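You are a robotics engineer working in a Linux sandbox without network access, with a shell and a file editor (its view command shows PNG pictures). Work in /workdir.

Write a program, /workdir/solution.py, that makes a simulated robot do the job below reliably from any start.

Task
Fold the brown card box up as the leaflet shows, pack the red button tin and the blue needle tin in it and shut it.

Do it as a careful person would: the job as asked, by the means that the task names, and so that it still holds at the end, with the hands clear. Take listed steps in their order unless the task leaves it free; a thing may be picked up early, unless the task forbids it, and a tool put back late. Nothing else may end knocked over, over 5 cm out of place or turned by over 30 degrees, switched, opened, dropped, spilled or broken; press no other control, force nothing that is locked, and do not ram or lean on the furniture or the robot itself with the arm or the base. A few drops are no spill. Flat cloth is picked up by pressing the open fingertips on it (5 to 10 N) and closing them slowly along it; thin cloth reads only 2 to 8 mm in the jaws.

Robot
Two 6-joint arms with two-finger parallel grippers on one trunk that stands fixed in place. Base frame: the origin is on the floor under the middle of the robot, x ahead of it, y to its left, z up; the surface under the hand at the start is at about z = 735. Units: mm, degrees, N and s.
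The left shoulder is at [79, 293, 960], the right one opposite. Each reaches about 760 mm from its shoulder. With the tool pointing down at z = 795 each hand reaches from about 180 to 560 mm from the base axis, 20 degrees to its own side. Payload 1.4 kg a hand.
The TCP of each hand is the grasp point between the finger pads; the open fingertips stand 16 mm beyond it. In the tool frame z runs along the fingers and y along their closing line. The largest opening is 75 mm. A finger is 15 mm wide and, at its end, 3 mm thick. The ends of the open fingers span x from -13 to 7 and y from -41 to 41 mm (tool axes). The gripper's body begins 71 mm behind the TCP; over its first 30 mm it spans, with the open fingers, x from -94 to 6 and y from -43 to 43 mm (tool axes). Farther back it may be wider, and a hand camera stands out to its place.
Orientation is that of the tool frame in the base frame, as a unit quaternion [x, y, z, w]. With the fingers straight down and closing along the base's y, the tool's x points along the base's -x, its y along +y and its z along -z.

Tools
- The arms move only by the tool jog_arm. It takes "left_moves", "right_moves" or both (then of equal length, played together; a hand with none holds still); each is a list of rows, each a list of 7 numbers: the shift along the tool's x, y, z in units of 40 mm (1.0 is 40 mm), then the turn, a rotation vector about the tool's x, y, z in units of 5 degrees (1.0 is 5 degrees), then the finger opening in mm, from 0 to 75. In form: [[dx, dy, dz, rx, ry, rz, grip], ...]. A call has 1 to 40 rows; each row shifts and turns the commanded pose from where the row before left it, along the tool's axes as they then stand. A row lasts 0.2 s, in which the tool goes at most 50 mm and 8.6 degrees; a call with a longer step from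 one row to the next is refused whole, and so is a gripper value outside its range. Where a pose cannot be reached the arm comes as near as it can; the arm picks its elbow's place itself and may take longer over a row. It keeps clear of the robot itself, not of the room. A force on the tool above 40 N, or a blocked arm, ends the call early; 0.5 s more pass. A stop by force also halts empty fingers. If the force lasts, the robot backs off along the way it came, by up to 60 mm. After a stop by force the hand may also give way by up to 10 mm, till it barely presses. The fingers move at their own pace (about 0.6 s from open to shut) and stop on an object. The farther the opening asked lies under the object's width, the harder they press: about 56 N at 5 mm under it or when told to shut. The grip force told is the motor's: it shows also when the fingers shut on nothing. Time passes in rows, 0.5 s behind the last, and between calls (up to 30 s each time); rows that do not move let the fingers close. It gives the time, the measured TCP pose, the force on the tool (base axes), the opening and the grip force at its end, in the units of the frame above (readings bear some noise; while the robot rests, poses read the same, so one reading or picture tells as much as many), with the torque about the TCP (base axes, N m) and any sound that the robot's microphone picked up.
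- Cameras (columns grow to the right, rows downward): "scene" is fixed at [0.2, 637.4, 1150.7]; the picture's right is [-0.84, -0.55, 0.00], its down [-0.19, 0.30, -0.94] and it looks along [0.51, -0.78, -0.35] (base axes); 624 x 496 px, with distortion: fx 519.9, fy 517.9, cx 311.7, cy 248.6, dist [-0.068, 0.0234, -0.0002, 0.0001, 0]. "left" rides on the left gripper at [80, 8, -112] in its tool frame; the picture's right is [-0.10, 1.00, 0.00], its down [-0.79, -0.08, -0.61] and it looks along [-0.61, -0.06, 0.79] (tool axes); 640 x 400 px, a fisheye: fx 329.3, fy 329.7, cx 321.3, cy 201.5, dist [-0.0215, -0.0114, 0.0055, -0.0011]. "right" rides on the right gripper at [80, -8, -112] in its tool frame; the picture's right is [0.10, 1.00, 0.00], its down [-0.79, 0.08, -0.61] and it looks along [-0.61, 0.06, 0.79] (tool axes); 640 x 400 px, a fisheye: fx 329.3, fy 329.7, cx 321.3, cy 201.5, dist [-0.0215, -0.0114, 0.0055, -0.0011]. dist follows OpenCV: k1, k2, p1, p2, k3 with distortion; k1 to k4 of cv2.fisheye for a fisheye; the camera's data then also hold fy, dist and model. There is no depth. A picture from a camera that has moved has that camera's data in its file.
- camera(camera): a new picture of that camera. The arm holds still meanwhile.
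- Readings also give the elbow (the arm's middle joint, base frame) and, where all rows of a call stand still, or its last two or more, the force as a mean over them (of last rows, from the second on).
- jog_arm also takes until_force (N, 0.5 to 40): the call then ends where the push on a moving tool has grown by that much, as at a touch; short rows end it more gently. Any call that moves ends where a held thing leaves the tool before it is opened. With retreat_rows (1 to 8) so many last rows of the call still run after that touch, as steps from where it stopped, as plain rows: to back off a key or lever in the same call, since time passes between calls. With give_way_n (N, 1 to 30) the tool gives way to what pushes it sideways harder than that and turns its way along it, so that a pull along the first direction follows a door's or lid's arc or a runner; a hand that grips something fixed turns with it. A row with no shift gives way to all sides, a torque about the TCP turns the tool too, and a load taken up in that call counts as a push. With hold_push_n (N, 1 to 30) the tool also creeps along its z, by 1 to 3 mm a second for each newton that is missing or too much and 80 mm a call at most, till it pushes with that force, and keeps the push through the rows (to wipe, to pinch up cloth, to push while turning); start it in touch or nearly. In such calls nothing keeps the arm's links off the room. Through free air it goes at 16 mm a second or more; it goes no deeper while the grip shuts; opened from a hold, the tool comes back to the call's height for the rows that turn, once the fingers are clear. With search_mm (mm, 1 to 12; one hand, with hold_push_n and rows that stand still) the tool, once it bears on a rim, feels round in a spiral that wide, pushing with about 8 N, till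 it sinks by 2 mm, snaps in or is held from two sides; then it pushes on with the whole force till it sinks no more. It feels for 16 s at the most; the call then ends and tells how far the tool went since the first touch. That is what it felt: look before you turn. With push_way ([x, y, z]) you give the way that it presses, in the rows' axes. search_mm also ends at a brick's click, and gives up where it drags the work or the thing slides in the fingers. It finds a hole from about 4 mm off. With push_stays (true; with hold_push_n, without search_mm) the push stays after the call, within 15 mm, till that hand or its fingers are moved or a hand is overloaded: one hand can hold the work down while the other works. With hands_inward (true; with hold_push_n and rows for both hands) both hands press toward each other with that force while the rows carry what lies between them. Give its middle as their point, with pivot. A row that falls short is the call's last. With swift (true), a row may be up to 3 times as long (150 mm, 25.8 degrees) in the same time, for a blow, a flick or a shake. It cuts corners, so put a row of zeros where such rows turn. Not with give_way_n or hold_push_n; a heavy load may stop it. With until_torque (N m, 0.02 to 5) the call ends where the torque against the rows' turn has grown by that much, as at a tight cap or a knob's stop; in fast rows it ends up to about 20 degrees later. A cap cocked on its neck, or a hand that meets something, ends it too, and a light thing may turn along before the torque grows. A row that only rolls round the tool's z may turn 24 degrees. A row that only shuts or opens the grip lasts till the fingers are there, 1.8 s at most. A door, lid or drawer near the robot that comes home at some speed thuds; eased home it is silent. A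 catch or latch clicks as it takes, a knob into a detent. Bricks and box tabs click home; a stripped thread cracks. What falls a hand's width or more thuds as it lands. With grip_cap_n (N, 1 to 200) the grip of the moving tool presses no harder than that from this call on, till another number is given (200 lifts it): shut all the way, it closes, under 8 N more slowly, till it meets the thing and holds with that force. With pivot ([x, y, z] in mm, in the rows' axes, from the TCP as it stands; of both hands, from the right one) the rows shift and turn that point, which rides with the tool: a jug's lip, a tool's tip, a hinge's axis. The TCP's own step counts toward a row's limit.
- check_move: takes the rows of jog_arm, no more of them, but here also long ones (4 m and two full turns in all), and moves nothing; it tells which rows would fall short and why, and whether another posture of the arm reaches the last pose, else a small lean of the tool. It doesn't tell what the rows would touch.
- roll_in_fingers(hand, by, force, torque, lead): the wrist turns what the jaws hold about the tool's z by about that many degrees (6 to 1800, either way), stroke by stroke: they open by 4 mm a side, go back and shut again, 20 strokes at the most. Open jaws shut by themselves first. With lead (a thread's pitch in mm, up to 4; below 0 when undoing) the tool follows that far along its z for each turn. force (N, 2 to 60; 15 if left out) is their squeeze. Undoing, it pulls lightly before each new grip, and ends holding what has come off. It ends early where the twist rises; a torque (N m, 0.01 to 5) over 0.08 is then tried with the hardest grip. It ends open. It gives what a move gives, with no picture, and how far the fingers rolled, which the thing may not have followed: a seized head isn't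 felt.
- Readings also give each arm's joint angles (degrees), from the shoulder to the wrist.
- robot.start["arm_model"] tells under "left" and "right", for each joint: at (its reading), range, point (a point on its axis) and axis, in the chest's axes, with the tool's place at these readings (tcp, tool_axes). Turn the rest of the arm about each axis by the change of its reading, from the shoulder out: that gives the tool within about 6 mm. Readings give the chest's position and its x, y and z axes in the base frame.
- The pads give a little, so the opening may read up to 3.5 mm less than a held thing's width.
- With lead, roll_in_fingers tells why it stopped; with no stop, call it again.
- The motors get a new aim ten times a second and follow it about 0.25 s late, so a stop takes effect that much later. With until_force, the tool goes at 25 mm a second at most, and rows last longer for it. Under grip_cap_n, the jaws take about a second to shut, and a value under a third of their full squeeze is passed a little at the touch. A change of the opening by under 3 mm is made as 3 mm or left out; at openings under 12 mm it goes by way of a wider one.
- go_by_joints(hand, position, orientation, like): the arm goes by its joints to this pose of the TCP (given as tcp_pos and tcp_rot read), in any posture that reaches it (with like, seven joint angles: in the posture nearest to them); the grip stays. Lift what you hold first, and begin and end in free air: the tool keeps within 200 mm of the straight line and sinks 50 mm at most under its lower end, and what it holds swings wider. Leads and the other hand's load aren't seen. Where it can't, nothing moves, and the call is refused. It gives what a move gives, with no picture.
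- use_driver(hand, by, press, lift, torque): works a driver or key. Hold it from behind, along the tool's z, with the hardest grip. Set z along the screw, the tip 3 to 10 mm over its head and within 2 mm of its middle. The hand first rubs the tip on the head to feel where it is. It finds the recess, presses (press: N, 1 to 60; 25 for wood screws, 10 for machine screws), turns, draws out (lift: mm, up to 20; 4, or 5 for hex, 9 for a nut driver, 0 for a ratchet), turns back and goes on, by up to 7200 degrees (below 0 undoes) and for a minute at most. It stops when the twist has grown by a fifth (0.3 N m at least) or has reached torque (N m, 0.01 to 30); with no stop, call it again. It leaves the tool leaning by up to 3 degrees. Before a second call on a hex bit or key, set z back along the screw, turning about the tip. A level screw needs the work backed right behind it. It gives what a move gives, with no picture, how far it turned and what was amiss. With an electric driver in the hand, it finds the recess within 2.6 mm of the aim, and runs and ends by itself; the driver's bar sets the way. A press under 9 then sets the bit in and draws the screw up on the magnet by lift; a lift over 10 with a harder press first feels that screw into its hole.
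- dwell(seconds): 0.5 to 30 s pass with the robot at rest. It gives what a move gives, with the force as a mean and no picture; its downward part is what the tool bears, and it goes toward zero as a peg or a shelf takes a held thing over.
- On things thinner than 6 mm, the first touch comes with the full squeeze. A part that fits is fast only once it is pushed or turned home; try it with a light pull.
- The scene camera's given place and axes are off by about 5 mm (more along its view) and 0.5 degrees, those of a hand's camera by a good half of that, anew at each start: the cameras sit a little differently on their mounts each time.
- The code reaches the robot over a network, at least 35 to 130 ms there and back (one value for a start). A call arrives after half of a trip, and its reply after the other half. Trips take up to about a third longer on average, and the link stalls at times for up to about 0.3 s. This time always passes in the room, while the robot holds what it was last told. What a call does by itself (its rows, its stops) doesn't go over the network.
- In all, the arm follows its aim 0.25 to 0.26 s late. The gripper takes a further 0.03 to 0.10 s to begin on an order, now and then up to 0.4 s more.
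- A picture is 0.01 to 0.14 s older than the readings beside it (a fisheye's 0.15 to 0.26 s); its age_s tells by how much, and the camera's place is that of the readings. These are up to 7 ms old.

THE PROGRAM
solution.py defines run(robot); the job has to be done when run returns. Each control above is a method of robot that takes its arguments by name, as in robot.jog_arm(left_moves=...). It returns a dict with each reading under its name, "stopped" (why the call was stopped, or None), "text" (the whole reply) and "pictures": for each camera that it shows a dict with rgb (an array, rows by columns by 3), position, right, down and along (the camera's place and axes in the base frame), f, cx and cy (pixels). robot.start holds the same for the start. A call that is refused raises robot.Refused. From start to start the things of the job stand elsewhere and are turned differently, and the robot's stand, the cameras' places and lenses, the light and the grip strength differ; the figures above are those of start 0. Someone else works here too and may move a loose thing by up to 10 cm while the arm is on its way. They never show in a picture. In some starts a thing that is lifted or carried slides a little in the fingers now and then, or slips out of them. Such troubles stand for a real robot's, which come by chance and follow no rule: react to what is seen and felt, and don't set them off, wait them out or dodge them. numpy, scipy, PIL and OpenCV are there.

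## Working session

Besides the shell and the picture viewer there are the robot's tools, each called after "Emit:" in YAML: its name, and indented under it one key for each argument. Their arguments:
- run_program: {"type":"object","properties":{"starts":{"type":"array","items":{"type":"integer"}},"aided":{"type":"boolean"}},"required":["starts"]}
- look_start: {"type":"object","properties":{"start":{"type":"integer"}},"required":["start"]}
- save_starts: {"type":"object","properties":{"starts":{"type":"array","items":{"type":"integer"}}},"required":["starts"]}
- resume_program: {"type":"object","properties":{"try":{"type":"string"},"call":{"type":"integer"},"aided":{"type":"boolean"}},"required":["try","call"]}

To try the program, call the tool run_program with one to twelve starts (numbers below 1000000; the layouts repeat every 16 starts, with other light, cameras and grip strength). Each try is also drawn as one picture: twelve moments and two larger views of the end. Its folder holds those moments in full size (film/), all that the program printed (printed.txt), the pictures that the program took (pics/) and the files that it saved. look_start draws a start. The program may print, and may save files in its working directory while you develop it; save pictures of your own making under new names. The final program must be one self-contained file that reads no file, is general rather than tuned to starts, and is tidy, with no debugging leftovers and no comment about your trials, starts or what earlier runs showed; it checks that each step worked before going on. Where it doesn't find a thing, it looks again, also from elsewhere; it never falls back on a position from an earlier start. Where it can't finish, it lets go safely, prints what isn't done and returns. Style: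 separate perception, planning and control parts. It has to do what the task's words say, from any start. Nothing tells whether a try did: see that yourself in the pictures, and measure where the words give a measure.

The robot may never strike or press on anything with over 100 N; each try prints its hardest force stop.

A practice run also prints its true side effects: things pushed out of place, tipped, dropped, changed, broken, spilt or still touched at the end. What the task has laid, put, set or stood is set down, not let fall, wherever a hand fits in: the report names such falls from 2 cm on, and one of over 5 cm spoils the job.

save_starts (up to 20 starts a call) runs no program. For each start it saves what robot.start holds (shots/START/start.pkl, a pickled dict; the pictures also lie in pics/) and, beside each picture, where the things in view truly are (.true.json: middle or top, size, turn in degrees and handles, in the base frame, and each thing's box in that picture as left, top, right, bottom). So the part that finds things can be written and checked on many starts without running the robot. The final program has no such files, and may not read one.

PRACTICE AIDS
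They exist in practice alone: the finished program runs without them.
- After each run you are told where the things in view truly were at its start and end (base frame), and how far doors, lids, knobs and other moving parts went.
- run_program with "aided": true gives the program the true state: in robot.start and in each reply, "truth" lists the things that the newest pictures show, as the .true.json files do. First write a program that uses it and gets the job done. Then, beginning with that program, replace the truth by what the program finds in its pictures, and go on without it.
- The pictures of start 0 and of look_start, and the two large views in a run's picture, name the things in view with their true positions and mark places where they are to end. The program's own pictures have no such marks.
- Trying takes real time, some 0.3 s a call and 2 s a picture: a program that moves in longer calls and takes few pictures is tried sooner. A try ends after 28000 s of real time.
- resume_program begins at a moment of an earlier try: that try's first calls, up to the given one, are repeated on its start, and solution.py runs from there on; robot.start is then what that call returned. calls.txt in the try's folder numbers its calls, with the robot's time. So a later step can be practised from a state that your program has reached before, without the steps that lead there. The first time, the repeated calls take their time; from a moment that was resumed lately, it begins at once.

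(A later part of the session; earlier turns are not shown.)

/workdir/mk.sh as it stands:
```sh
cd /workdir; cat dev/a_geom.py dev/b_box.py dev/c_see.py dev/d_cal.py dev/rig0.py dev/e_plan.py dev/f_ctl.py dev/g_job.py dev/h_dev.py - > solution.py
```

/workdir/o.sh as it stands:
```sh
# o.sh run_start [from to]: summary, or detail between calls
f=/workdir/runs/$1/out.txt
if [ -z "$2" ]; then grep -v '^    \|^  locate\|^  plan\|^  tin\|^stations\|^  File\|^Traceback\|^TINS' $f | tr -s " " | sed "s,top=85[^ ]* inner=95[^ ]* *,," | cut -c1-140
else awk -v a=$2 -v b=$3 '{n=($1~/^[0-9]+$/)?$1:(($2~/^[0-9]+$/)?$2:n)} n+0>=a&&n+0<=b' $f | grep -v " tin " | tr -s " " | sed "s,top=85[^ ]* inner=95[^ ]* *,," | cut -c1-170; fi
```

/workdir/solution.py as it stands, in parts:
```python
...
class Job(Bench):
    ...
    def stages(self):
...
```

Emit:
run_program:
  starts: [32,33,34,35,36,37]

```text
start 32: the program ran to its end; ended at 1022 s after 627 calls; force stops 0; side effects: none; picture: runs/063_start32/film.png
truly, at the start (base frame, mm): brown card box middle [432.0, 23.0, 736.0], turned -123.0 degrees; red button tin middle [431.0, 241.0, 744.0], turned -92.0 degrees; brown card box inside top [433.0, 22.0, 738.0], turned -123.0 degrees; blue needle tin middle [398.0, -252.0, 744.0], turned -105.0 degrees; brown card box right side middle [376.0, -62.0, 736.0], turned to -0.0 degrees (shut 90.0, open 0.0); brown card box right front ear middle [290.0, -5.0, 736.0], turned to -0.0 degrees (shut 90.0, open 0.0); brown card box right back ear middle [460.0, -117.0, 736.0], turned to 0.0 degrees (shut 90.0, open 0.0); brown card box front wall middle [347.0, 79.0, 736.0], turned to -0.0 degrees (shut 90.0, open 0.0); brown card box inner wall middle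 [301.0, 109.0, 736.0], turned to 0.0 degrees (shut 90.0, open 0.0); brown card box wall top middle [324.0, 94.0, 736.0], turned to -0.0 degrees (shut 90.0, open 0.0); brown card box back wall middle [516.0, -33.0, 736.0], turned to -0.0 degrees (shut 90.0, open 0.0); brown card box left front ear middle [402.0, 164.0, 736.0], turned to -0.0 degrees (shut 90.0, open 0.0); brown card box right lid wing middle [549.0, -163.0, 736.0], turned to 0.0 degrees (shut 90.0, open 0.0); brown card box left side middle [487.0, 107.0, 736.0], turned to -0.0 degrees (shut 90.0, open 0.0); brown card box lid middle [596.0, -86.0, 736.0], turned to 0.0 degrees (shut 90.0, open 0.0); brown card box left back ear middle [571.0, 52.0, 736.0], turned to 0.0 degrees (shut 90.0, open 0.0)
truly, at the end (base frame, mm): brown card box middle [411.0, 52.0, 736.0], turned -158.0 degrees; brown card box wall top middle [383.0, 120.0, 786.0], turned to 87.9 degrees (shut 90.0, open 0.0); brown card box lid flap middle [387.0, 113.0, 765.0], turned to 87.1 degrees (shut 90.0, open 0.0); brown card box front wall middle [382.0, 123.0, 761.0], turned to 89.4 degrees (shut 90.0, open 0.0); brown card box inner wall middle [385.0, 117.0, 762.0], turned to 91.2 degrees (shut 90.0, open 0.0); brown card box lid middle [414.0, 46.0, 785.0], turned to 92.6 degrees (shut 90.0, open 0.0); brown card box right back ear middle [394.0, -34.0, 761.0], turned to 89.5 degrees (shut 90.0, open 0.0); brown card box right lid wing middle [347.0, 21.0, 767.0], turned to 90.6 degrees (shut 90.0, open 0.0); brown card box right side middle [341.0, 23.0, 761.0], turned to 90.1 degrees (shut 90.0, open 0.0); brown card box back wall middle [441.0, -20.0, 761.0], turned to 87.4 degrees (shut 90.0, open 0.0); brown card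 box left side middle [482.0, 81.0, 761.0], turned to 90.1 degrees (shut 90.0, open 0.0); brown card box left back ear middle [485.0, 3.0, 761.0], turned to 89.4 degrees (shut 90.0, open 0.0)
truly, parts that move: brown card box right side turns from 90 (shut) to 0 (open) degrees: -0 at the start, -0 to 160.9 on the way, 90.1 at the end; brown card box right front ear turns from 90 (shut) to 0 (open) degrees: -0 at the start, -78.6 to 146.8 on the way, 89.6 at the end; brown card box right back ear turns from 90 (shut) to 0 (open) degrees: 0 at the start, -78.5 to 158.3 on the way, 89.5 at the end; brown card box front wall turns from 90 (shut) to 0 (open) degrees: -0 at the start, -0 to 90.6 on the way, 89.4 at the end; brown card box inner wall turns from 90 (shut) to 0 (open) degrees: 0 at the start, 0 to 110.8 on the way, 91.2 at the end; brown card box wall top turns from 90 (shut) to 0 (open) degrees: -0 at the start, -0 to 95.9 on the way, 87.9 at the end; brown card box back wall turns from 90 (shut) to 0 (open) degrees: -0 at the start, -0.7 to 90.6 on the way, 87.4 at the end; brown card box left front ear turns from 90 (shut) to 0 (open) degrees: -0 at the start, -66.7 to 146.4 on the way, 89.6 at the end
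The box is folded up, packed and shut.

start 33: the program ran to its end; ended at 1010 s after 608 calls; force stops 0; side effects: none; picture: runs/063_start33/film.png
truly, at the start (base frame, mm): brown card box middle [425.0, -14.0, 736.0], turned -98.0 degrees; red button tin middle [391.0, 259.0, 744.0], turned -91.0 degrees; brown card box inside top [427.0, -14.0, 738.0], turned -98.0 degrees; blue needle tin middle [417.0, -256.0, 744.0], turned -70.0 degrees; brown card box left front ear middle [337.0, 100.0, 736.0], turned to -0.0 degrees (shut 90.0, open 0.0); brown card box right side middle [412.0, -114.0, 736.0], turned to -0.0 degrees (shut 90.0, open 0.0); brown card box right front ear middle [310.0, -101.0, 736.0], turned to -0.0 degrees (shut 90.0, open 0.0); brown card box wall top middle [297.0, 3.0, 736.0], turned to -0.0 degrees (shut 90.0, open 0.0); brown card box front wall middle [325.0, -1.0, 736.0], turned to -0.0 degrees (shut 90.0, open 0.0); brown card box inner wall middle [270.0, 7.0, 736.0], turned to 0.0 degrees (shut 90.0, open 0.0); brown card box left side middle [439.0, 86.0, 736.0], turned to -0.0 degrees (shut 90.0, open 0.0); brown card box right back ear middle [512.0, -128.0, 736.0], turned to 0.0 degrees (shut 90.0, open 0.0); brown card box back wall middle [526.0, -28.0, 736.0], turned to -0.0 degrees (shut 90.0, open 0.0); brown card box left back ear middle [538.0, 73.0, 736.0], turned to 0.0 degrees (shut 90.0, open 0.0); brown card box right lid wing middle [612.0, -131.0, 736.0], turned to 0.0 degrees (shut 90.0, open 0.0); brown card box lid middle [621.0, -40.0, 736.0], turned to 0.0 degrees (shut 90.0, open 0.0)
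truly, at the end (base frame, mm): brown card box middle [412.0, 59.0, 736.0], turned -157.0 degrees; brown card box wall top middle [383.0, 127.0, 786.0], turned to 88.4 degrees (shut 90.0, open 0.0); brown card box lid flap middle [387.0, 119.0, 765.0], turned to 87.0 degrees (shut 90.0, open 0.0); brown card box front wall middle [382.0, 130.0, 761.0], turned to 89.4 degrees (shut 90.0, open 0.0); brown card box inner wall middle [385.0, 123.0, 761.0], turned to 90.8 degrees (shut 90.0, open 0.0); brown card box lid middle [415.0, 52.0, 785.0], turned to 92.7 degrees (shut 90.0, open 0.0); brown card box right back ear middle [397.0, -28.0, 761.0], turned to 89.4 degrees (shut 90.0, open 0.0); brown card box right lid wing middle [348.0, 27.0, 767.0], turned to 89.6 degrees (shut 90.0, open 0.0); brown card box right side middle [342.0, 29.0, 761.0], turned to 90.2 degrees (shut 90.0, open 0.0); brown card box back wall middle [443.0, -12.0, 761.0], turned to 87.4 degrees (shut 90.0, open 0.0); brown card box left side middle [483.0, 89.0, 761.0], turned to 90.2 degrees (shut 90.0, open 0.0)
truly, parts that move: brown card box left front ear turns from 90 (shut) to 0 (open) degrees: -0 at the start, -69.5 to 146.1 on the way, 89.6 at the end; brown card box right side turns from 90 (shut) to 0 (open) degrees: -0 at the start, -0 to 159.7 on the way, 90.2 at the end; brown card box right front ear turns from 90 (shut) to 0 (open) degrees: -0 at the start, -74.8 to 147.9 on the way, 89.6 at the end; brown card box wall top turns from 90 (shut) to 0 (open) degrees: -0 at the start, -1.2 to 97.4 on the way, 88.4 at the end; brown card box front wall turns from 90 (shut) to 0 (open) degrees: -0 at the start, -0 to 90.6 on the way, 89.4 at the end; brown card box inner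 wall turns from 90 (shut) to 0 (open) degrees: 0 at the start, -0.9 to 110.7 on the way, 90.8 at the end; brown card box left side turns from 90 (shut) to 0 (open) degrees: -0 at the start, -0 to 158 on the way, 90.2 at the end; brown card box right back ear turns from 90 (shut) to 0 (open) degrees: 0 at the start, -74.8 to 157.9 on the way, 89.4 at the end
The box is folded up, packed and shut.

start 34: the program ran to its end; ended at 1211 s after 711 calls; force stops 0; side effects: none; picture: runs/063_start34/film.png
truly, at the start (base frame, mm): brown card box middle [399.0, 91.0, 736.0], turned -87.0 degrees; red button tin middle [358.0, 321.0, 744.0], turned -97.0 degrees; brown card box inside top [400.0, 91.0, 738.0], turned -87.0 degrees; blue needle tin middle [367.0, -118.0, 744.0], turned -61.0 degrees; brown card box right front ear middle [301.0, -15.0, 736.0], turned to -0.0 degrees (shut 90.0, open 0.0); brown card box wall top middle [270.0, 85.0, 736.0], turned to -0.0 degrees (shut 90.0, open 0.0); brown card box front wall middle [297.0, 86.0, 736.0], turned to -0.0 degrees (shut 90.0, open 0.0); brown card box inner wall middle [242.0, 84.0, 736.0], turned to 0.0 degrees (shut 90.0, open 0.0); brown card box right side middle [403.0, -10.0, 736.0], turned to -0.0 degrees (shut 90.0, open 0.0); brown card box left front ear middle [292.0, 187.0, 736.0], turned to -0.0 degrees (shut 90.0, open 0.0); brown card box left side middle [394.0, 192.0, 736.0], turned to -0.0 degrees (shut 90.0, open 0.0); brown card box right back ear middle [504.0, -6.0, 736.0], turned to 0.0 degrees (shut 90.0, open 0.0); brown card box back wall middle [500.0, 95.0, 736.0], turned to -0.0 degrees (shut 90.0, open 0.0); brown card box left back ear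 middle [495.0, 196.0, 736.0], turned to 0.0 degrees (shut 90.0, open 0.0); brown card box right lid wing middle [603.0, 9.0, 736.0], turned to 0.0 degrees (shut 90.0, open 0.0); brown card box lid middle [596.0, 100.0, 736.0], turned to 0.0 degrees (shut 90.0, open 0.0)
truly, at the end (base frame, mm): brown card box middle [425.0, 51.0, 737.0], turned -156.0 degrees; red button tin middle [358.0, 321.0, 744.0], turned -97.0 degrees; brown card box inside top [425.0, 49.0, 738.0], turned -156.0 degrees; blue needle tin middle [311.0, -246.0, 744.0], turned 116.0 degrees; brown card box wall top middle [395.0, 118.0, 786.0], turned to 88.7 degrees (shut 90.0, open 0.0); brown card box inner wall middle [396.0, 114.0, 761.0], turned to 90.5 degrees (shut 90.0, open 0.0); brown card box front wall middle [393.0, 121.0, 761.0], turned to 89.4 degrees (shut 90.0, open 0.0); brown card box right side middle [355.0, 20.0, 761.0], turned to 90.2 degrees (shut 90.0, open 0.0); brown card box right lid wing middle [442.0, -161.0, 755.0], turned to 95.9 degrees (shut 90.0, open 0.0); brown card box left side middle [494.0, 82.0, 761.0], turned to 90.3 degrees (shut 90.0, open 0.0); brown card box right back ear middle [409.0, -35.0, 761.0], turned to 92.8 degrees (shut 90.0, open 0.0); brown card box left back ear middle [498.0, 7.0, 761.0], turned to 97.0 degrees (shut 90.0, open 0.0); brown card box lid middle [505.0, -130.0, 737.0], turned to 0.0 degrees (shut 90.0, open 0.0); brown card box back wall middle [466.0, -42.0, 737.0], turned to -0.0 degrees (shut 90.0, open 0.0); brown card box lid flap middle [542.0, -213.0, 737.0], turned to -0.0 degrees (shut 90.0, open 0.0); brown card box left lid wing middle [570.0, -104.0, 755.0], turned to 96.8 degrees (shut 90.0, open 0.0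)
truly, parts that move: brown card box right front ear turns from 90 (shut) to 0 (open) degrees: -0 at the start, -71.9 to 143.6 on the way, 89.6 at the end; brown card box wall top turns from 90 (shut) to 0 (open) degrees: -0 at the start, -0.5 to 97.5 on the way, 88.7 at the end; brown card box front wall turns from 90 (shut) to 0 (open) degrees: -0 at the start, -0 to 90.6 on the way, 89.4 at the end; brown card box inner wall turns from 90 (shut) to 0 (open) degrees: 0 at the start, -0.3 to 111 on the way, 90.5 at the end; brown card box right side turns from 90 (shut) to 0 (open) degrees: -0 at the start, -0 to 158.8 on the way, 90.2 at the end; brown card box left front ear turns from 90 (shut) to 0 (open) degrees: -0 at the start, -75.5 to 145 on the way, 89.6 at the end; brown card box left side turns from 90 (shut) to 0 (open) degrees: -0 at the start, -0 to 159.9 on the way, 90.3 at the end; brown card box right back ear turns from 90 (shut) to 0 (open) degrees: 0 at the start, -71.9 to 158.1 on the way, 92.8 at the end
The box is not packed and shut. Not done: folding up the lid's flap, and all that comes after it.

start 35: the program ran to its end; ended at 1004 s after 639 calls; force stops 0; side effects: none; picture: runs/063_start35/film.png
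truly, at the start (base frame, mm): brown card box middle [453.0, -28.0, 736.0], turned -121.0 degrees; red button tin middle [614.0, 155.0, 744.0], turned -143.0 degrees; brown card box inside top [454.0, -29.0, 738.0], turned -121.0 degrees; blue needle tin middle [301.0, -177.0, 744.0], turned -105.0 degrees; brown card box right side middle [401.0, -114.0, 736.0], turned to -0.0 degrees (shut 90.0, open 0.0); brown card box right front ear middle [313.0, -61.0, 736.0], turned to -0.0 degrees (shut 90.0, open 0.0); brown card box right back ear middle [487.0, -166.0, 736.0], turned to 0.0 degrees (shut 90.0, open 0.0); brown card box front wall middle [366.0, 25.0, 736.0], turned to -0.0 degrees (shut 90.0, open 0.0); brown card box back wall middle [539.0, -80.0, 736.0], turned to -0.0 degrees (shut 90.0, open 0.0); brown card box wall top middle [342.0, 39.0, 736.0], turned to -0.0 degrees (shut 90.0, open 0.0); brown card box right lid wing middle [578.0, -209.0, 736.0], turned to 0.0 degrees (shut 90.0, open 0.0); brown card box inner wall middle [318.0, 53.0, 736.0], turned to 0.0 degrees (shut 90.0, open 0.0); brown card box lid middle [622.0, -129.0, 736.0], turned to 0.0 degrees (shut 90.0, open 0.0); brown card box left side middle [505.0, 59.0, 736.0], turned to -0.0 degrees (shut 90.0, open 0.0); brown card box left front ear middle [417.0, 112.0, 736.0], turned to -0.0 degrees (shut 90.0, open 0.0); brown card box left back ear middle [591.0, 7.0, 736.0], turned to 0.0 degrees (shut 90.0, open 0.0)
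truly, at the end (base frame, mm): brown card box middle [405.0, 30.0, 736.0], turned -157.0 degrees; red button tin middle [548.0, 293.0, 744.0], turned -70.0 degrees; brown card box inside top [406.0, 28.0, 738.0], turned -157.0 degrees; blue needle tin middle [254.0, -264.0, 744.0], turned -103.0 degrees; brown card box wall top middle [377.0, 97.0, 786.0], turned to 88.3 degrees (shut 90.0, open 0.0); brown card box front wall middle [375.0, 101.0, 761.0], turned to 89.4 degrees (shut 90.0, open 0.0); brown card box inner wall middle [378.0, 94.0, 762.0], turned to 90.9 degrees (shut 90.0, open 0.0); brown card box right lid wing middle [414.0, -180.0, 770.0], turned to 89.6 degrees (shut 90.0, open 0.0); brown card box right side middle [334.0, 0.0, 761.0], turned to 90.3 degrees (shut 90.0, open 0.0); brown card box right back ear middle [387.0, -56.0, 761.0], turned to 92.4 degrees (shut 90.0, open 0.0); brown card box left side middle [476.0, 59.0, 761.0], turned to 89.9 degrees (shut 90.0, open 0.0); brown card box lid middle [480.0, -152.0, 751.0], turned to 2.4 degrees (shut 90.0, open 0.0); brown card box lid flap middle [509.0, -223.0, 781.0], turned to 64.7 degrees (shut 90.0, open 0.0); brown card box back wall middle [444.0, -64.0, 739.0], turned to 5.6 degrees (shut 90.0, open 0.0); brown card box left back ear middle [477.0, -15.0, 761.0], turned to 98.7 degrees (shut 90.0, open 0.0); brown card box left lid wing middle [545.0, -125.0, 770.0], turned to 95.5 degrees (shut 90.0, open 0.0)
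truly, parts that move: brown card box right side turns from 90 (shut) to 0 (open) degrees: -0 at the start, -0 to 160.4 on the way, 90.3 at the end; brown card box right front ear turns from 90 (shut) to 0 (open) degrees: -0 at the start, -77 to 147.3 on the way, 89.6 at the end; brown card box right back ear turns from 90 (shut) to 0 (open) degrees: 0 at the start, -77 to 157.4 on the way, 92.4 at the end; brown card box front wall turns from 90 (shut) to 0 (open) degrees: -0 at the start, -0 to 90.6 on the way, 89.4 at the end; brown card box back wall turns from 90 (shut) to 0 (open) degrees: -0 at the start, -0.2 to 30.1 on the way, 5.6 at the end; brown card box wall top turns from 90 (shut) to 0 (open) degrees: -0 at the start, -1.5 to 97.1 on the way, 88.3 at the end; brown card box right lid wing turns from 90 (shut) to 0 (open) degrees: 0 at the start, 0 to 162.6 on the way, 89.6 at the end; brown card box inner wall turns from 90 (shut) to 0 (open) degrees: 0 at the start, -1.1 to 110.2 on the way, 90.9 at the end
folding up the back wall: the right arm has no room
folding up the back wall: the right arm has no room
folding up the back wall: the right arm has no room
folding up the back wall: the right arm has no room
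folding up the back wall: the right arm has no room
folding up the back wall: the right arm has no room
The box is not packed and shut. Not done: folding up the back wall, and all that comes after it.

start 36: the program ran to its end; ended at 761 s after 430 calls; force stops 0; side effects: none; picture: runs/063_start36/film.png
truly, at the start (base frame, mm): brown card box middle [455.0, -79.0, 736.0], turned -103.0 degrees; red button tin middle [413.0, 127.0, 744.0], turned -103.0 degrees; brown card box inside top [456.0, -80.0, 738.0], turned -103.0 degrees; blue needle tin middle [439.0, -339.0, 744.0], turned -79.0 degrees; brown card box left front ear middle [378.0, 43.0, 736.0], turned to -0.0 degrees (shut 90.0, open 0.0); brown card box right front ear middle [331.0, -154.0, 736.0], turned to -0.0 degrees (shut 90.0, open 0.0); brown card box right side middle [431.0, -178.0, 736.0], turned to -0.0 degrees (shut 90.0, open 0.0); brown card box inner wall middle [302.0, -43.0, 736.0], turned to 0.0 degrees (shut 90.0, open 0.0); brown card box wall top middle [329.0, -49.0, 736.0], turned to -0.0 degrees (shut 90.0, open 0.0); brown card box front wall middle [356.0, -56.0, 736.0], turned to -0.0 degrees (shut 90.0, open 0.0); brown card box left side middle [478.0, 19.0, 736.0], turned to -0.0 degrees (shut 90.0, open 0.0); brown card box right back ear middle [529.0, -201.0, 736.0], turned to 0.0 degrees (shut 90.0, open 0.0); brown card box back wall middle [553.0, -103.0, 736.0], turned to -0.0 degrees (shut 90.0, open 0.0); brown card box left back ear middle [576.0, -4.0, 736.0], turned to 0.0 degrees (shut 90.0, open 0.0); brown card box right lid wing middle [628.0, -214.0, 736.0], turned to 0.0 degrees (shut 90.0, open 0.0); brown card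 box lid middle [646.0, -125.0, 736.0], turned to 0.0 degrees (shut 90.0, open 0.0)
truly, at the end (base frame, mm): brown card box middle [457.0, -2.0, 736.0], turned -149.0 degrees; red button tin middle [478.0, 297.0, 744.0], turned -172.0 degrees; brown card box inside top [458.0, -3.0, 738.0], turned -149.0 degrees; blue needle tin middle [439.0, -339.0, 744.0], turned -79.0 degrees; brown card box right side middle [392.0, -41.0, 761.0], turned to 90.3 degrees (shut 90.0, open 0.0); brown card box wall top middle [420.0, 61.0, 786.0], turned to 81.2 degrees (shut 90.0, open 0.0); brown card box right back ear middle [456.0, -96.0, 761.0], turned to 75.6 degrees (shut 90.0, open 0.0); brown card box front wall middle [418.0, 64.0, 761.0], turned to 89.5 degrees (shut 90.0, open 0.0); brown card box inner wall middle [422.0, 58.0, 762.0], turned to 97.9 degrees (shut 90.0, open 0.0); brown card box back wall middle [509.0, -89.0, 736.0], turned to 0.0 degrees (shut 90.0, open 0.0); brown card box right lid wing middle [482.0, -220.0, 737.0], turned to 0.2 degrees (shut 90.0, open 0.0); brown card box left back ear middle [537.0, -41.0, 761.0], turned to 87.1 degrees (shut 90.0, open 0.0); brown card box left side middle [523.0, 38.0, 761.0], turned to 90.2 degrees (shut 90.0, open 0.0); brown card box lid middle [558.0, -171.0, 736.0], turned to -0.0 degrees (shut 90.0, open 0.0); brown card box left lid wing middle [638.0, -127.0, 737.0], turned to 0.0 degrees (shut 90.0, open 0.0); brown card box lid flap middle [605.0, -249.0, 737.0], turned to 0.0 degrees (shut 90.0, open 0.0)
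truly, parts that move: brown card box left front ear turns from 90 (shut) to 0 (open) degrees: -0 at the start, -68.2 to 144.4 on the way, 89.6 at the end; brown card box right front ear turns from 90 (shut) to 0 (open) degrees: -0 at the start, -74.5 to 149.4 on the way, 89.6 at the end; brown card box right side turns from 90 (shut) to 0 (open) degrees: -0 at the start, -0 to 159.6 on the way, 90.3 at the end; brown card box inner wall turns from 90 (shut) to 0 (open) degrees: 0 at the start, 0 to 110.8 on the way, 97.9 at the end; brown card box wall top turns from 90 (shut) to 0 (open) degrees: -0 at the start, -0 to 97.4 on the way, 81.2 at the end; brown card box front wall turns from 90 (shut) to 0 (open) degrees: -0 at the start, -0 to 90.6 on the way, 89.5 at the end; brown card box left side turns from 90 (shut) to 0 (open) degrees: -0 at the start, -0 to 157.7 on the way, 90.2 at the end; brown card box right back ear turns from 90 (shut) to 0 (open) degrees: 0 at the start, -74.4 to 130.7 on the way, 75.6 at the end
The box is not packed and shut. Not done: locking the front wall, and all that comes after it.

start 37: the program ran to its end; ended at 1014 s after 634 calls; force stops 0; side effects: none; picture: runs/063_start37/film.png
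truly, at the start (base frame, mm): brown card box middle [351.0, -72.0, 736.0], turned -87.0 degrees; red button tin middle [330.0, 204.0, 744.0], turned -74.0 degrees; brown card box inside top [352.0, -71.0, 738.0], turned -87.0 degrees; blue needle tin middle [306.0, -283.0, 744.0], turned -101.0 degrees; brown card box left side middle [344.0, 29.0, 736.0], turned to -0.0 degrees (shut 90.0, open 0.0); brown card box left front ear middle [242.0, 23.0, 736.0], turned to -0.0 degrees (shut 90.0, open 0.0); brown card box left back ear middle [445.0, 35.0, 736.0], turned to 0.0 degrees (shut 90.0, open 0.0); brown card box front wall middle [249.0, -78.0, 736.0], turned to -0.0 degrees (shut 90.0, open 0.0); brown card box wall top middle [222.0, -79.0, 736.0], turned to -0.0 degrees (shut 90.0, open 0.0); brown card box right side middle [357.0, -173.0, 736.0], turned to -0.0 degrees (shut 90.0, open 0.0); brown card box right front ear middle [254.0, -179.0, 736.0], turned to -0.0 degrees (shut 90.0, open 0.0); brown card box back wall middle [452.0, -65.0, 736.0], turned to -0.0 degrees (shut 90.0, open 0.0); brown card box inner wall middle [194.0, -81.0, 736.0], turned to 0.0 degrees (shut 90.0, open 0.0); brown card box left lid wing middle [545.0, 31.0, 736.0], turned to 0.0 degrees (shut 90.0, open 0.0); brown card box right back ear middle [457.0, -166.0, 736.0], turned to 0.0 degrees (shut 90.0, open 0.0); brown card box lid middle [547.0, -60.0, 736.0], turned to 0.0 degrees (shut 90.0, open 0.0)
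truly, at the end (base frame, mm): brown card box middle [413.0, 50.0, 736.0], turned -158.0 degrees; brown card box wall top middle [385.0, 118.0, 786.0], turned to 88.3 degrees (shut 90.0, open 0.0); brown card box lid flap middle [389.0, 110.0, 765.0], turned to 87.0 degrees (shut 90.0, open 0.0); brown card box front wall middle [384.0, 121.0, 761.0], turned to 89.4 degrees (shut 90.0, open 0.0); brown card box inner wall middle [387.0, 114.0, 762.0], turned to 90.9 degrees (shut 90.0, open 0.0); brown card box lid middle [415.0, 43.0, 785.0], turned to 92.6 degrees (shut 90.0, open 0.0); brown card box right back ear middle [394.0, -37.0, 761.0], turned to 89.7 degrees (shut 90.0, open 0.0); brown card box right lid wing middle [347.0, 19.0, 767.0], turned to 89.2 degrees (shut 90.0, open 0.0); brown card box right side middle [342.0, 21.0, 761.0], turned to 90.2 degrees (shut 90.0, open 0.0); brown card box back wall middle [441.0, -23.0, 761.0], turned to 87.4 degrees (shut 90.0, open 0.0); brown card box left side middle [484.0, 78.0, 761.0], turned to 90.3 degrees (shut 90.0, open 0.0); small orange t-shirt middle [501.0, 518.0, 766.0], its own corners (two of the hem, then the upper outer ends) [[469.0, 507.0, 744.0], [495.0, 500.0, 736.0], [559.0, 432.0, 736.0], [474.0, 618.0, 737.0]], the middle of its top edge [545.0, 535.0, 737.0], 21% lying open; card box leaflet middle [789.0, -79.0, 868.0], turned -92.0 degrees
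truly, parts that move: brown card box left side turns from 90 (shut) to 0 (open) degrees: -0 at the start, -0 to 160.2 on the way, 90.3 at the end; brown card box left front ear turns from 90 (shut) to 0 (open) degrees: -0 at the start, -76.5 to 144.4 on the way, 89.6 at the end; brown card box left back ear turns from 90 (shut) to 0 (open) degrees: 0 at the start, -76.4 to 165.4 on the way, 89.4 at the end; brown card box front wall turns from 90 (shut) to 0 (open) degrees: -0 at the start, -0 to 90.6 on the way, 89.4 at the end; brown card box wall top turns from 90 (shut) to 0 (open) degrees: -0 at the start, -0 to 97.3 on the way, 88.3 at the end; brown card box right side turns from 90 (shut) to 0 (open) degrees: -0 at the start, -0 to 160.4 on the way, 90.2 at the end; brown card box right front ear turns from 90 (shut) to 0 (open) degrees: -0 at the start, -77 to 147.4 on the way, 89.6 at the end; brown card box back wall turns from 90 (shut) to 0 (open) degrees: -0 at the start, -0.4 to 90.6 on the way, 87.4 at the end
The box is folded up, packed and shut.
```

```bash
cd /workdir; ls runs/063_start34 runs/063_start34/film; ls runs/063_start34/pics | wc -l; ls runs/063_start34/pics | tail -4; tail -32 runs/063_start34/calls.txt | cut -c1-200; cat runs/063_start34/pics/$(ls runs/063_start34/pics | grep json | tail -1) | tr -d ' \n' | cut -c1-600
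```

```text
runs/063_start34:
calls.txt
film
film.png
pics
printed.txt
solution.py

runs/063_start34/film:
00_0s.png
01_36s.png
02_86s.png
03_128s.png
04_188s.png
05_273s.png
06_421s.png
07_583s.png
08_724s.png
09_849s.png
10_1053s.png
11_1211s.png
262
761_left.json
761_left.png
762_right.json
762_right.png
680 1152.9 s camera
681 1158.3 s check_move
682 1158.6 s check_move
683 1158.7 s check_move
684 1159.7 s jog_arm
685 1165.1 s jog_arm
686 1166.7 s jog_arm
687 1166.8 s camera
688 1167.0 s camera
689 1169.6 s jog_arm
690 1171.0 s jog_arm
691 1172.7 s jog_arm
692 1175.7 s jog_arm
693 1177.3 s jog_arm
694 1178.8 s jog_arm
695 1180.2 s jog_arm
696 1181.8 s jog_arm
697 1185.2 s jog_arm
698 1190.8 s dwell
699 1192.4 s jog_arm
700 1192.5 s check_move
701 1194.5 s jog_arm
702 1199.9 s jog_arm
703 1201.1 s jog_arm
704 1201.2 s camera
705 1201.3 s camera
706 1206.3 s check_move
707 1207.9 s jog_arm
708 1208.7 s jog_arm
709 1208.7 s check_move
710 1210.3 s jog_arm
711 1211.1 s jog_arm
{"position":[322.4,-209.8,1019.1],"right":[-0.125,0.9921,0.0083],"down":[0.7331,0.0867,0.6746],"along":[0.6685,0.0904,-0.7381],"f":329.3,"cx":321.3,"cy":201.5,"fy":329.7,"dist":[-0.0215,-0.0114,0.0055,-0.0011],"model":"fisheye","age_s":0.198}
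```

```bash
cd /workdir && cat dev/mont.py; ls runs/063_start34/pics | grep png | tail -8; python3 - <<'EOF'
import cv2,glob,numpy as np
P=sorted(glob.glob('/workdir/runs/063_start34/pics/*.png'))
I=[cv2.imread(p) for p in P[-4:-2]]
F=[cv2.resize(cv2.imread(p),(640,480)) for p in ['/workdir/runs/063_start34/film/09_849s.png','/workdir/runs/063_start34/film/10_1053s.png']]
cv2.imwrite('/workdir/v/a1.png',np.vstack([np.hstack(I),np.hstack(F)]))
EOF
```

```text
import sys
from PIL import Image
# mont.py out cols scale files...
out,cols,sc=sys.argv[1],int(sys.argv[2]),float(sys.argv[3]); fs=sys.argv[4:]
ims=[]
for f in fs:
    f,*c=f.split(':'); im=Image.open(f).convert('RGB')
    if c: im=im.crop(tuple(map(int,c[0].split(','))))
    ims.append(im.resize((int(im.width*sc),int(im.height*sc)),Image.LANCZOS))
w=max(i.width for i in ims);h=max(i.height for i in ims)
W=Image.new('RGB',(w*cols,h*((len(ims)+cols-1)//cols)))
for k,i in enumerate(ims): W.paste(i,(w*(k%cols),h*(k//cols)))
W.save(out)
718_right.png
719_left.png
735_left.png
736_right.png
743_right.png
744_left.png
761_left.png
762_right.png
```

View /workdir/v/a1.png

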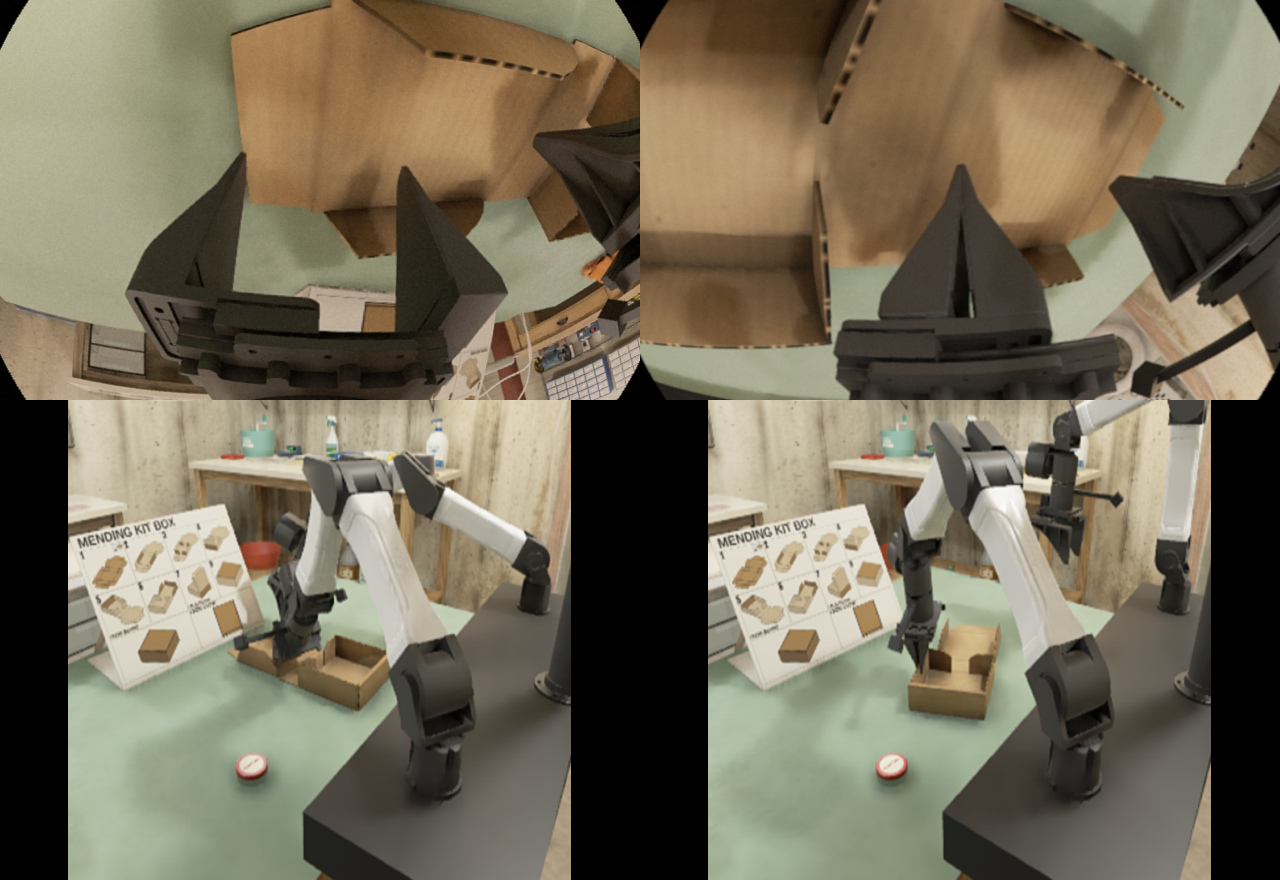

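```bash
cd /workdir && cp solution.py v/final_063.py && sh mk.sh <<'E'
def main(): stages(13)
E
```

```text
(no output)
```

Emit:
run_program:
  starts: [34,35,36]
  aided: true

```text
start 34: the program ran to its end; ended at 870 s after 549 calls; force stops 0; side effects: none; picture: runs/064_start34/film.png
truly, at the start (base frame, mm): brown card box middle [399.0, 91.0, 736.0], turned -87.0 degrees; red button tin middle [358.0, 321.0, 744.0], turned -97.0 degrees; brown card box inside top [400.0, 91.0, 738.0], turned -87.0 degrees; blue needle tin middle [367.0, -118.0, 744.0], turned -61.0 degrees; brown card box right front ear middle [301.0, -15.0, 736.0], turned to -0.0 degrees (shut 90.0, open 0.0); brown card box wall top middle [270.0, 85.0, 736.0], turned to -0.0 degrees (shut 90.0, open 0.0); brown card box front wall middle [297.0, 86.0, 736.0], turned to -0.0 degrees (shut 90.0, open 0.0); brown card box inner wall middle [242.0, 84.0, 736.0], turned to 0.0 degrees (shut 90.0, open 0.0); brown card box right side middle [403.0, -10.0, 736.0], turned to -0.0 degrees (shut 90.0, open 0.0); brown card box left front ear middle [292.0, 187.0, 736.0], turned to -0.0 degrees (shut 90.0, open 0.0); brown card box left side middle [394.0, 192.0, 736.0], turned to -0.0 degrees (shut 90.0, open 0.0); brown card box right back ear middle [504.0, -6.0, 736.0], turned to 0.0 degrees (shut 90.0, open 0.0); brown card box back wall middle [500.0, 95.0, 736.0], turned to -0.0 degrees (shut 90.0, open 0.0); brown card box left back ear middle [495.0, 196.0, 736.0], turned to 0.0 degrees (shut 90.0, open 0.0); brown card box right lid wing middle [603.0, 9.0, 736.0], turned to 0.0 degrees (shut 90.0, open 0.0); brown card box lid middle [596.0, 100.0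, 736.0], turned to 0.0 degrees (shut 90.0, open 0.0)
truly, at the end (base frame, mm): brown card box middle [374.0, 3.0, 737.0], turned -87.0 degrees; red button tin middle [358.0, 321.0, 744.0], turned -97.0 degrees; brown card box inside top [376.0, 3.0, 738.0], turned -87.0 degrees; blue needle tin middle [311.0, -247.0, 744.0], turned 116.0 degrees; brown card box left side middle [371.0, 80.0, 761.0], turned to 90.2 degrees (shut 90.0, open 0.0); brown card box left back ear middle [442.0, 55.0, 761.0], turned to 96.3 degrees (shut 90.0, open 0.0); brown card box right side middle [378.0, -73.0, 761.0], turned to 90.2 degrees (shut 90.0, open 0.0); brown card box wall top middle [301.0, 0.0, 786.0], turned to 88.5 degrees (shut 90.0, open 0.0); brown card box right back ear middle [448.0, -42.0, 761.0], turned to 92.9 degrees (shut 90.0, open 0.0); brown card box inner wall middle [304.0, 0.0, 761.0], turned to 90.6 degrees (shut 90.0, open 0.0); brown card box front wall middle [297.0, 0.0, 761.0], turned to 89.4 degrees (shut 90.0, open 0.0); brown card box back wall middle [475.0, 8.0, 737.0], turned to -0.0 degrees (shut 90.0, open 0.0); brown card box left lid wing middle [571.0, 82.0, 755.0], turned to 97.0 degrees (shut 90.0, open 0.0); brown card box right lid wing middle [578.0, -78.0, 737.0], turned to 0.0 degrees (shut 90.0, open 0.0); brown card box lid middle [571.0, 12.0, 736.0], turned to 0.0 degrees (shut 90.0, open 0.0); brown card box lid flap middle [662.0, 16.0, 737.0], turned to 0.1 degrees (shut 90.0, open 0.0)
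truly, parts that move: brown card box right front ear turns from 90 (shut) to 0 (open) degrees: -0 at the start, -71.6 to 144.9 on the way, 89.6 at the end; brown card box wall top turns from 90 (shut) to 0 (open) degrees: -0 at the start, -0.2 to 97.3 on the way, 88.5 at the end; brown card box front wall turns from 90 (shut) to 0 (open) degrees: -0 at the start, -0 to 90.6 on the way, 89.4 at the end; brown card box inner wall turns from 90 (shut) to 0 (open) degrees: 0 at the start, 0 to 110.8 on the way, 90.6 at the end; brown card box right side turns from 90 (shut) to 0 (open) degrees: -0 at the start, -0 to 158.7 on the way, 90.2 at the end; brown card box left front ear turns from 90 (shut) to 0 (open) degrees: -0 at the start, -75.5 to 145 on the way, 89.6 at the end; brown card box left side turns from 90 (shut) to 0 (open) degrees: -0 at the start, -0 to 159.9 on the way, 90.2 at the end; brown card box right back ear turns from 90 (shut) to 0 (open) degrees: 0 at the start, -71.6 to 157.9 on the way, 92.9 at the end

start 35: the program ran to its end; ended at 899 s after 565 calls; force stops 0; side effects: none; picture: runs/064_start35/film.png
truly, at the start (base frame, mm): brown card box middle [453.0, -28.0, 736.0], turned -121.0 degrees; red button tin middle [614.0, 155.0, 744.0], turned -143.0 degrees; brown card box inside top [454.0, -29.0, 738.0], turned -121.0 degrees; blue needle tin middle [301.0, -177.0, 744.0], turned -105.0 degrees; brown card box right side middle [401.0, -114.0, 736.0], turned to -0.0 degrees (shut 90.0, open 0.0); brown card box right front ear middle [313.0, -61.0, 736.0], turned to -0.0 degrees (shut 90.0, open 0.0); brown card box right back ear middle [487.0, -166.0, 736.0], turned to 0.0 degrees (shut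 90.0, open 0.0); brown card box front wall middle [366.0, 25.0, 736.0], turned to -0.0 degrees (shut 90.0, open 0.0); brown card box back wall middle [539.0, -80.0, 736.0], turned to -0.0 degrees (shut 90.0, open 0.0); brown card box wall top middle [342.0, 39.0, 736.0], turned to -0.0 degrees (shut 90.0, open 0.0); brown card box right lid wing middle [578.0, -209.0, 736.0], turned to 0.0 degrees (shut 90.0, open 0.0); brown card box inner wall middle [318.0, 53.0, 736.0], turned to 0.0 degrees (shut 90.0, open 0.0); brown card box lid middle [622.0, -129.0, 736.0], turned to 0.0 degrees (shut 90.0, open 0.0); brown card box left side middle [505.0, 59.0, 736.0], turned to -0.0 degrees (shut 90.0, open 0.0); brown card box left front ear middle [417.0, 112.0, 736.0], turned to -0.0 degrees (shut 90.0, open 0.0); brown card box left back ear middle [591.0, 7.0, 736.0], turned to 0.0 degrees (shut 90.0, open 0.0)
truly, at the end (base frame, mm): brown card box middle [400.0, 40.0, 736.0], turned -158.0 degrees; red button tin middle [549.0, 296.0, 744.0], turned -78.0 degrees; brown card box inside top [401.0, 38.0, 738.0], turned -158.0 degrees; blue needle tin middle [256.0, -263.0, 744.0], turned -103.0 degrees; brown card box right lid wing middle [390.0, -127.0, 837.0], turned to 89.2 degrees (shut 90.0, open 0.0); brown card box lid flap middle [477.0, -148.0, 892.0], turned to 64.7 degrees (shut 90.0, open 0.0); brown card box wall top middle [372.0, 108.0, 786.0], turned to 88.4 degrees (shut 90.0, open 0.0); brown card box lid middle [461.0, -110.0, 822.0], turned to 3.9 degrees (shut 90.0, open 0.0); brown card box front wall middle [371.0, 111.0, 761.0], turned to 89.4 degrees (shut 90.0, open 0.0); brown card box inner wall middle [374.0, 104.0, 761.0], turned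 to 90.8 degrees (shut 90.0, open 0.0); brown card box right back ear middle [382.0, -46.0, 761.0], turned to 91.4 degrees (shut 90.0, open 0.0); brown card box right side middle [329.0, 11.0, 761.0], turned to 90.3 degrees (shut 90.0, open 0.0); brown card box left lid wing middle [521.0, -73.0, 837.0], turned to 97.8 degrees (shut 90.0, open 0.0); brown card box left side middle [471.0, 69.0, 761.0], turned to 90.2 degrees (shut 90.0, open 0.0); brown card box back wall middle [436.0, -48.0, 753.0], turned to 42.8 degrees (shut 90.0, open 0.0); brown card box left back ear middle [472.0, -6.0, 761.0], turned to 98.0 degrees (shut 90.0, open 0.0)
truly, parts that move: brown card box right side turns from 90 (shut) to 0 (open) degrees: -0 at the start, -0 to 160.3 on the way, 90.3 at the end; brown card box right front ear turns from 90 (shut) to 0 (open) degrees: -0 at the start, -76.8 to 146 on the way, 89.6 at the end; brown card box right back ear turns from 90 (shut) to 0 (open) degrees: 0 at the start, -76.8 to 155.3 on the way, 91.4 at the end; brown card box front wall turns from 90 (shut) to 0 (open) degrees: -0 at the start, -0 to 90.6 on the way, 89.4 at the end; brown card box back wall turns from 90 (shut) to 0 (open) degrees: -0 at the start, -0.5 to 90.6 on the way, 42.8 at the end; brown card box wall top turns from 90 (shut) to 0 (open) degrees: -0 at the start, -1.2 to 97.3 on the way, 88.4 at the end; brown card box right lid wing turns from 90 (shut) to 0 (open) degrees: 0 at the start, 0 to 167.7 on the way, 89.2 at the end; brown card box inner wall turns from 90 (shut) to 0 (open) degrees: 0 at the start, -1.3 to 110.6 on the way, 90.8 at the end

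start 36: the program ran to its end; ended at 844 s after 505 calls; force stops 0; side effects: none; picture: runs/064_start36/film.png
truly, at the start (base frame, mm): brown card box middle [455.0, -79.0, 736.0], turned -103.0 degrees; red button tin middle [413.0, 127.0, 744.0], turned -103.0 degrees; brown card box inside top [456.0, -80.0, 738.0], turned -103.0 degrees; blue needle tin middle [439.0, -339.0, 744.0], turned -79.0 degrees; brown card box left front ear middle [378.0, 43.0, 736.0], turned to -0.0 degrees (shut 90.0, open 0.0); brown card box right front ear middle [331.0, -154.0, 736.0], turned to -0.0 degrees (shut 90.0, open 0.0); brown card box right side middle [431.0, -178.0, 736.0], turned to -0.0 degrees (shut 90.0, open 0.0); brown card box inner wall middle [302.0, -43.0, 736.0], turned to 0.0 degrees (shut 90.0, open 0.0); brown card box wall top middle [329.0, -49.0, 736.0], turned to -0.0 degrees (shut 90.0, open 0.0); brown card box front wall middle [356.0, -56.0, 736.0], turned to -0.0 degrees (shut 90.0, open 0.0); brown card box left side middle [478.0, 19.0, 736.0], turned to -0.0 degrees (shut 90.0, open 0.0); brown card box right back ear middle [529.0, -201.0, 736.0], turned to 0.0 degrees (shut 90.0, open 0.0); brown card box back wall middle [553.0, -103.0, 736.0], turned to -0.0 degrees (shut 90.0, open 0.0); brown card box left back ear middle [576.0, -4.0, 736.0], turned to 0.0 degrees (shut 90.0, open 0.0); brown card box right lid wing middle [628.0, -214.0, 736.0], turned to 0.0 degrees (shut 90.0, open 0.0); brown card box lid middle [646.0, -125.0, 736.0], turned to 0.0 degrees (shut 90.0, open 0.0)
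truly, at the end (base frame, mm): brown card box middle [416.0, 49.0, 736.0], turned -158.0 degrees; red button tin middle [479.0, 298.0, 744.0], turned -178.0 degrees; brown card box inside top [416.0, 47.0, 738.0], turned -158.0 degrees; blue needle tin middle [439.0, -339.0, 744.0], turned -79.0 degrees; brown card box right lid wing middle [406.0, -122.0, 834.0], turned to 89.0 degrees (shut 90.0, open 0.0); brown card box wall top middle [388.0, 117.0, 786.0], turned to 88.2 degrees (shut 90.0, open 0.0); brown card box lid flap middle [495.0, -149.0, 886.0], turned to 62.6 degrees (shut 90.0, open 0.0); brown card box lid middle [477.0, -105.0, 818.0], turned to 0.3 degrees (shut 90.0, open 0.0); brown card box front wall middle [387.0, 120.0, 761.0], turned to 89.4 degrees (shut 90.0, open 0.0); brown card box inner wall middle [390.0, 113.0, 762.0], turned to 91.0 degrees (shut 90.0, open 0.0); brown card box right back ear middle [397.0, -36.0, 761.0], turned to 92.9 degrees (shut 90.0, open 0.0); brown card box right side middle [345.0, 20.0, 761.0], turned to 90.2 degrees (shut 90.0, open 0.0); brown card box left side middle [487.0, 77.0, 761.0], turned to 90.4 degrees (shut 90.0, open 0.0); brown card box left lid wing middle [539.0, -69.0, 834.0], turned to 95.7 degrees (shut 90.0, open 0.0); brown card box back wall middle [451.0, -39.0, 753.0], turned to 42.3 degrees (shut 90.0, open 0.0); brown card box left back ear middle [487.0, 2.0, 761.0], turned to 96.5 degrees (shut 90.0, open 0.0)
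truly, parts that move: brown card box left front ear turns from 90 (shut) to 0 (open) degrees: -0 at the start, -68.1 to 146.3 on the way, 89.6 at the end; brown card box right front ear turns from 90 (shut) to 0 (open) degrees: -0 at the start, -76.2 to 148.6 on the way, 89.6 at the end; brown card box right side turns from 90 (shut) to 0 (open) degrees: -0 at the start, -0 to 160.1 on the way, 90.2 at the end; brown card box inner wall turns from 90 (shut) to 0 (open) degrees: 0 at the start, 0 to 110.1 on the way, 91 at the end; brown card box wall top turns from 90 (shut) to 0 (open) degrees: -0 at the start, -0.1 to 97.3 on the way, 88.2 at the end; brown card box front wall turns from 90 (shut) to 0 (open) degrees: -0 at the start, -0 to 90.6 on the way, 89.4 at the end; brown card box left side turns from 90 (shut) to 0 (open) degrees: -0 at the start, -0 to 157.6 on the way, 90.4 at the end; brown card box right back ear turns from 90 (shut) to 0 (open) degrees: 0 at the start, -76.1 to 158.1 on the way, 92.9 at the end
```

```bash
cd /workdir; sh o.sh 064_start34 | tail -16; sh o.sh 064_start34 | head -8
```

```text
LOOK 342 t553 [349 2 y-0]<361 14 y2> q0.72 lbe=97/96
 NO 343 left hand would fall short: row 2, 3, 4, 5, 6, 7, 8, 9, 10, 11, 12 (row 2: the arm would meet the robot's body; short by 22.0 mm a
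LOOK 360 t587 [362 -5 y-0]<372 7 y3> q0.65 rbe=94/93
LOOK 393 t637 [359 -5 y1]<372 8 y3> q0.67 lw=96/97
folding up the lid's right wing: the box is not where it was
LOOK 412 t663 [361 -4 y0]<372 8 y3> q0.70 rw=0/0
LOOK 445 t714 [360 -6 y0]<373 5 y2> q0.68 rw=0/0
folding up the lid's right wing: the box is not where it was
LOOK 464 t736 [361 -7 y0]<373 5 y2> q0.68 rw=0/0
LOOK 497 t790 [359 -6 y1]<372 5 y3> q0.67 rw=0/0
folding up the lid's right wing: the box is not where it was
LOOK 516 t817 [360 -8 y1]<372 5 y3> q0.68 rw=0/0
LOOK 549 t870 [361 -8 y0]<374 3 y3> q0.67 rw=0/0
<run_path>.Unfinished: folding up the lid's right wing

real 1298 cpu 132 checks 92
 carry blue [ 290. -260. 733.9]
 haul [ 352. -129. 767.] [ 327. -188. 767.] [ 300. -221. 767.] [ 287. -239. 767.] [ 290. -260. 767.]
LOOK 43 t67 [391 76 y0]<399 91 y3> q0.96
LOOK 83 t119 [393 77 y0]<400 91 y3> q0.85 ls=94/95 lfe=-43/-42 lbe=-38/-42
LOOK 116 t176 [396 76 y0]<402 90 y3> q0.70 rs=95/94 rfe=-40/-39 rbe=-38/-39
LOOK 131 t202 [380 -2 y30]<390 12 y32> q0.85 ls=88/89
LOOK 148 t232 [380 -3 y30]<391 12 y32> q0.86 rfe=86/84
LOOK 165 t264 [382 -1 y30]<392 13 y32> q0.76 lbe=77/76 rfe=93/84
```

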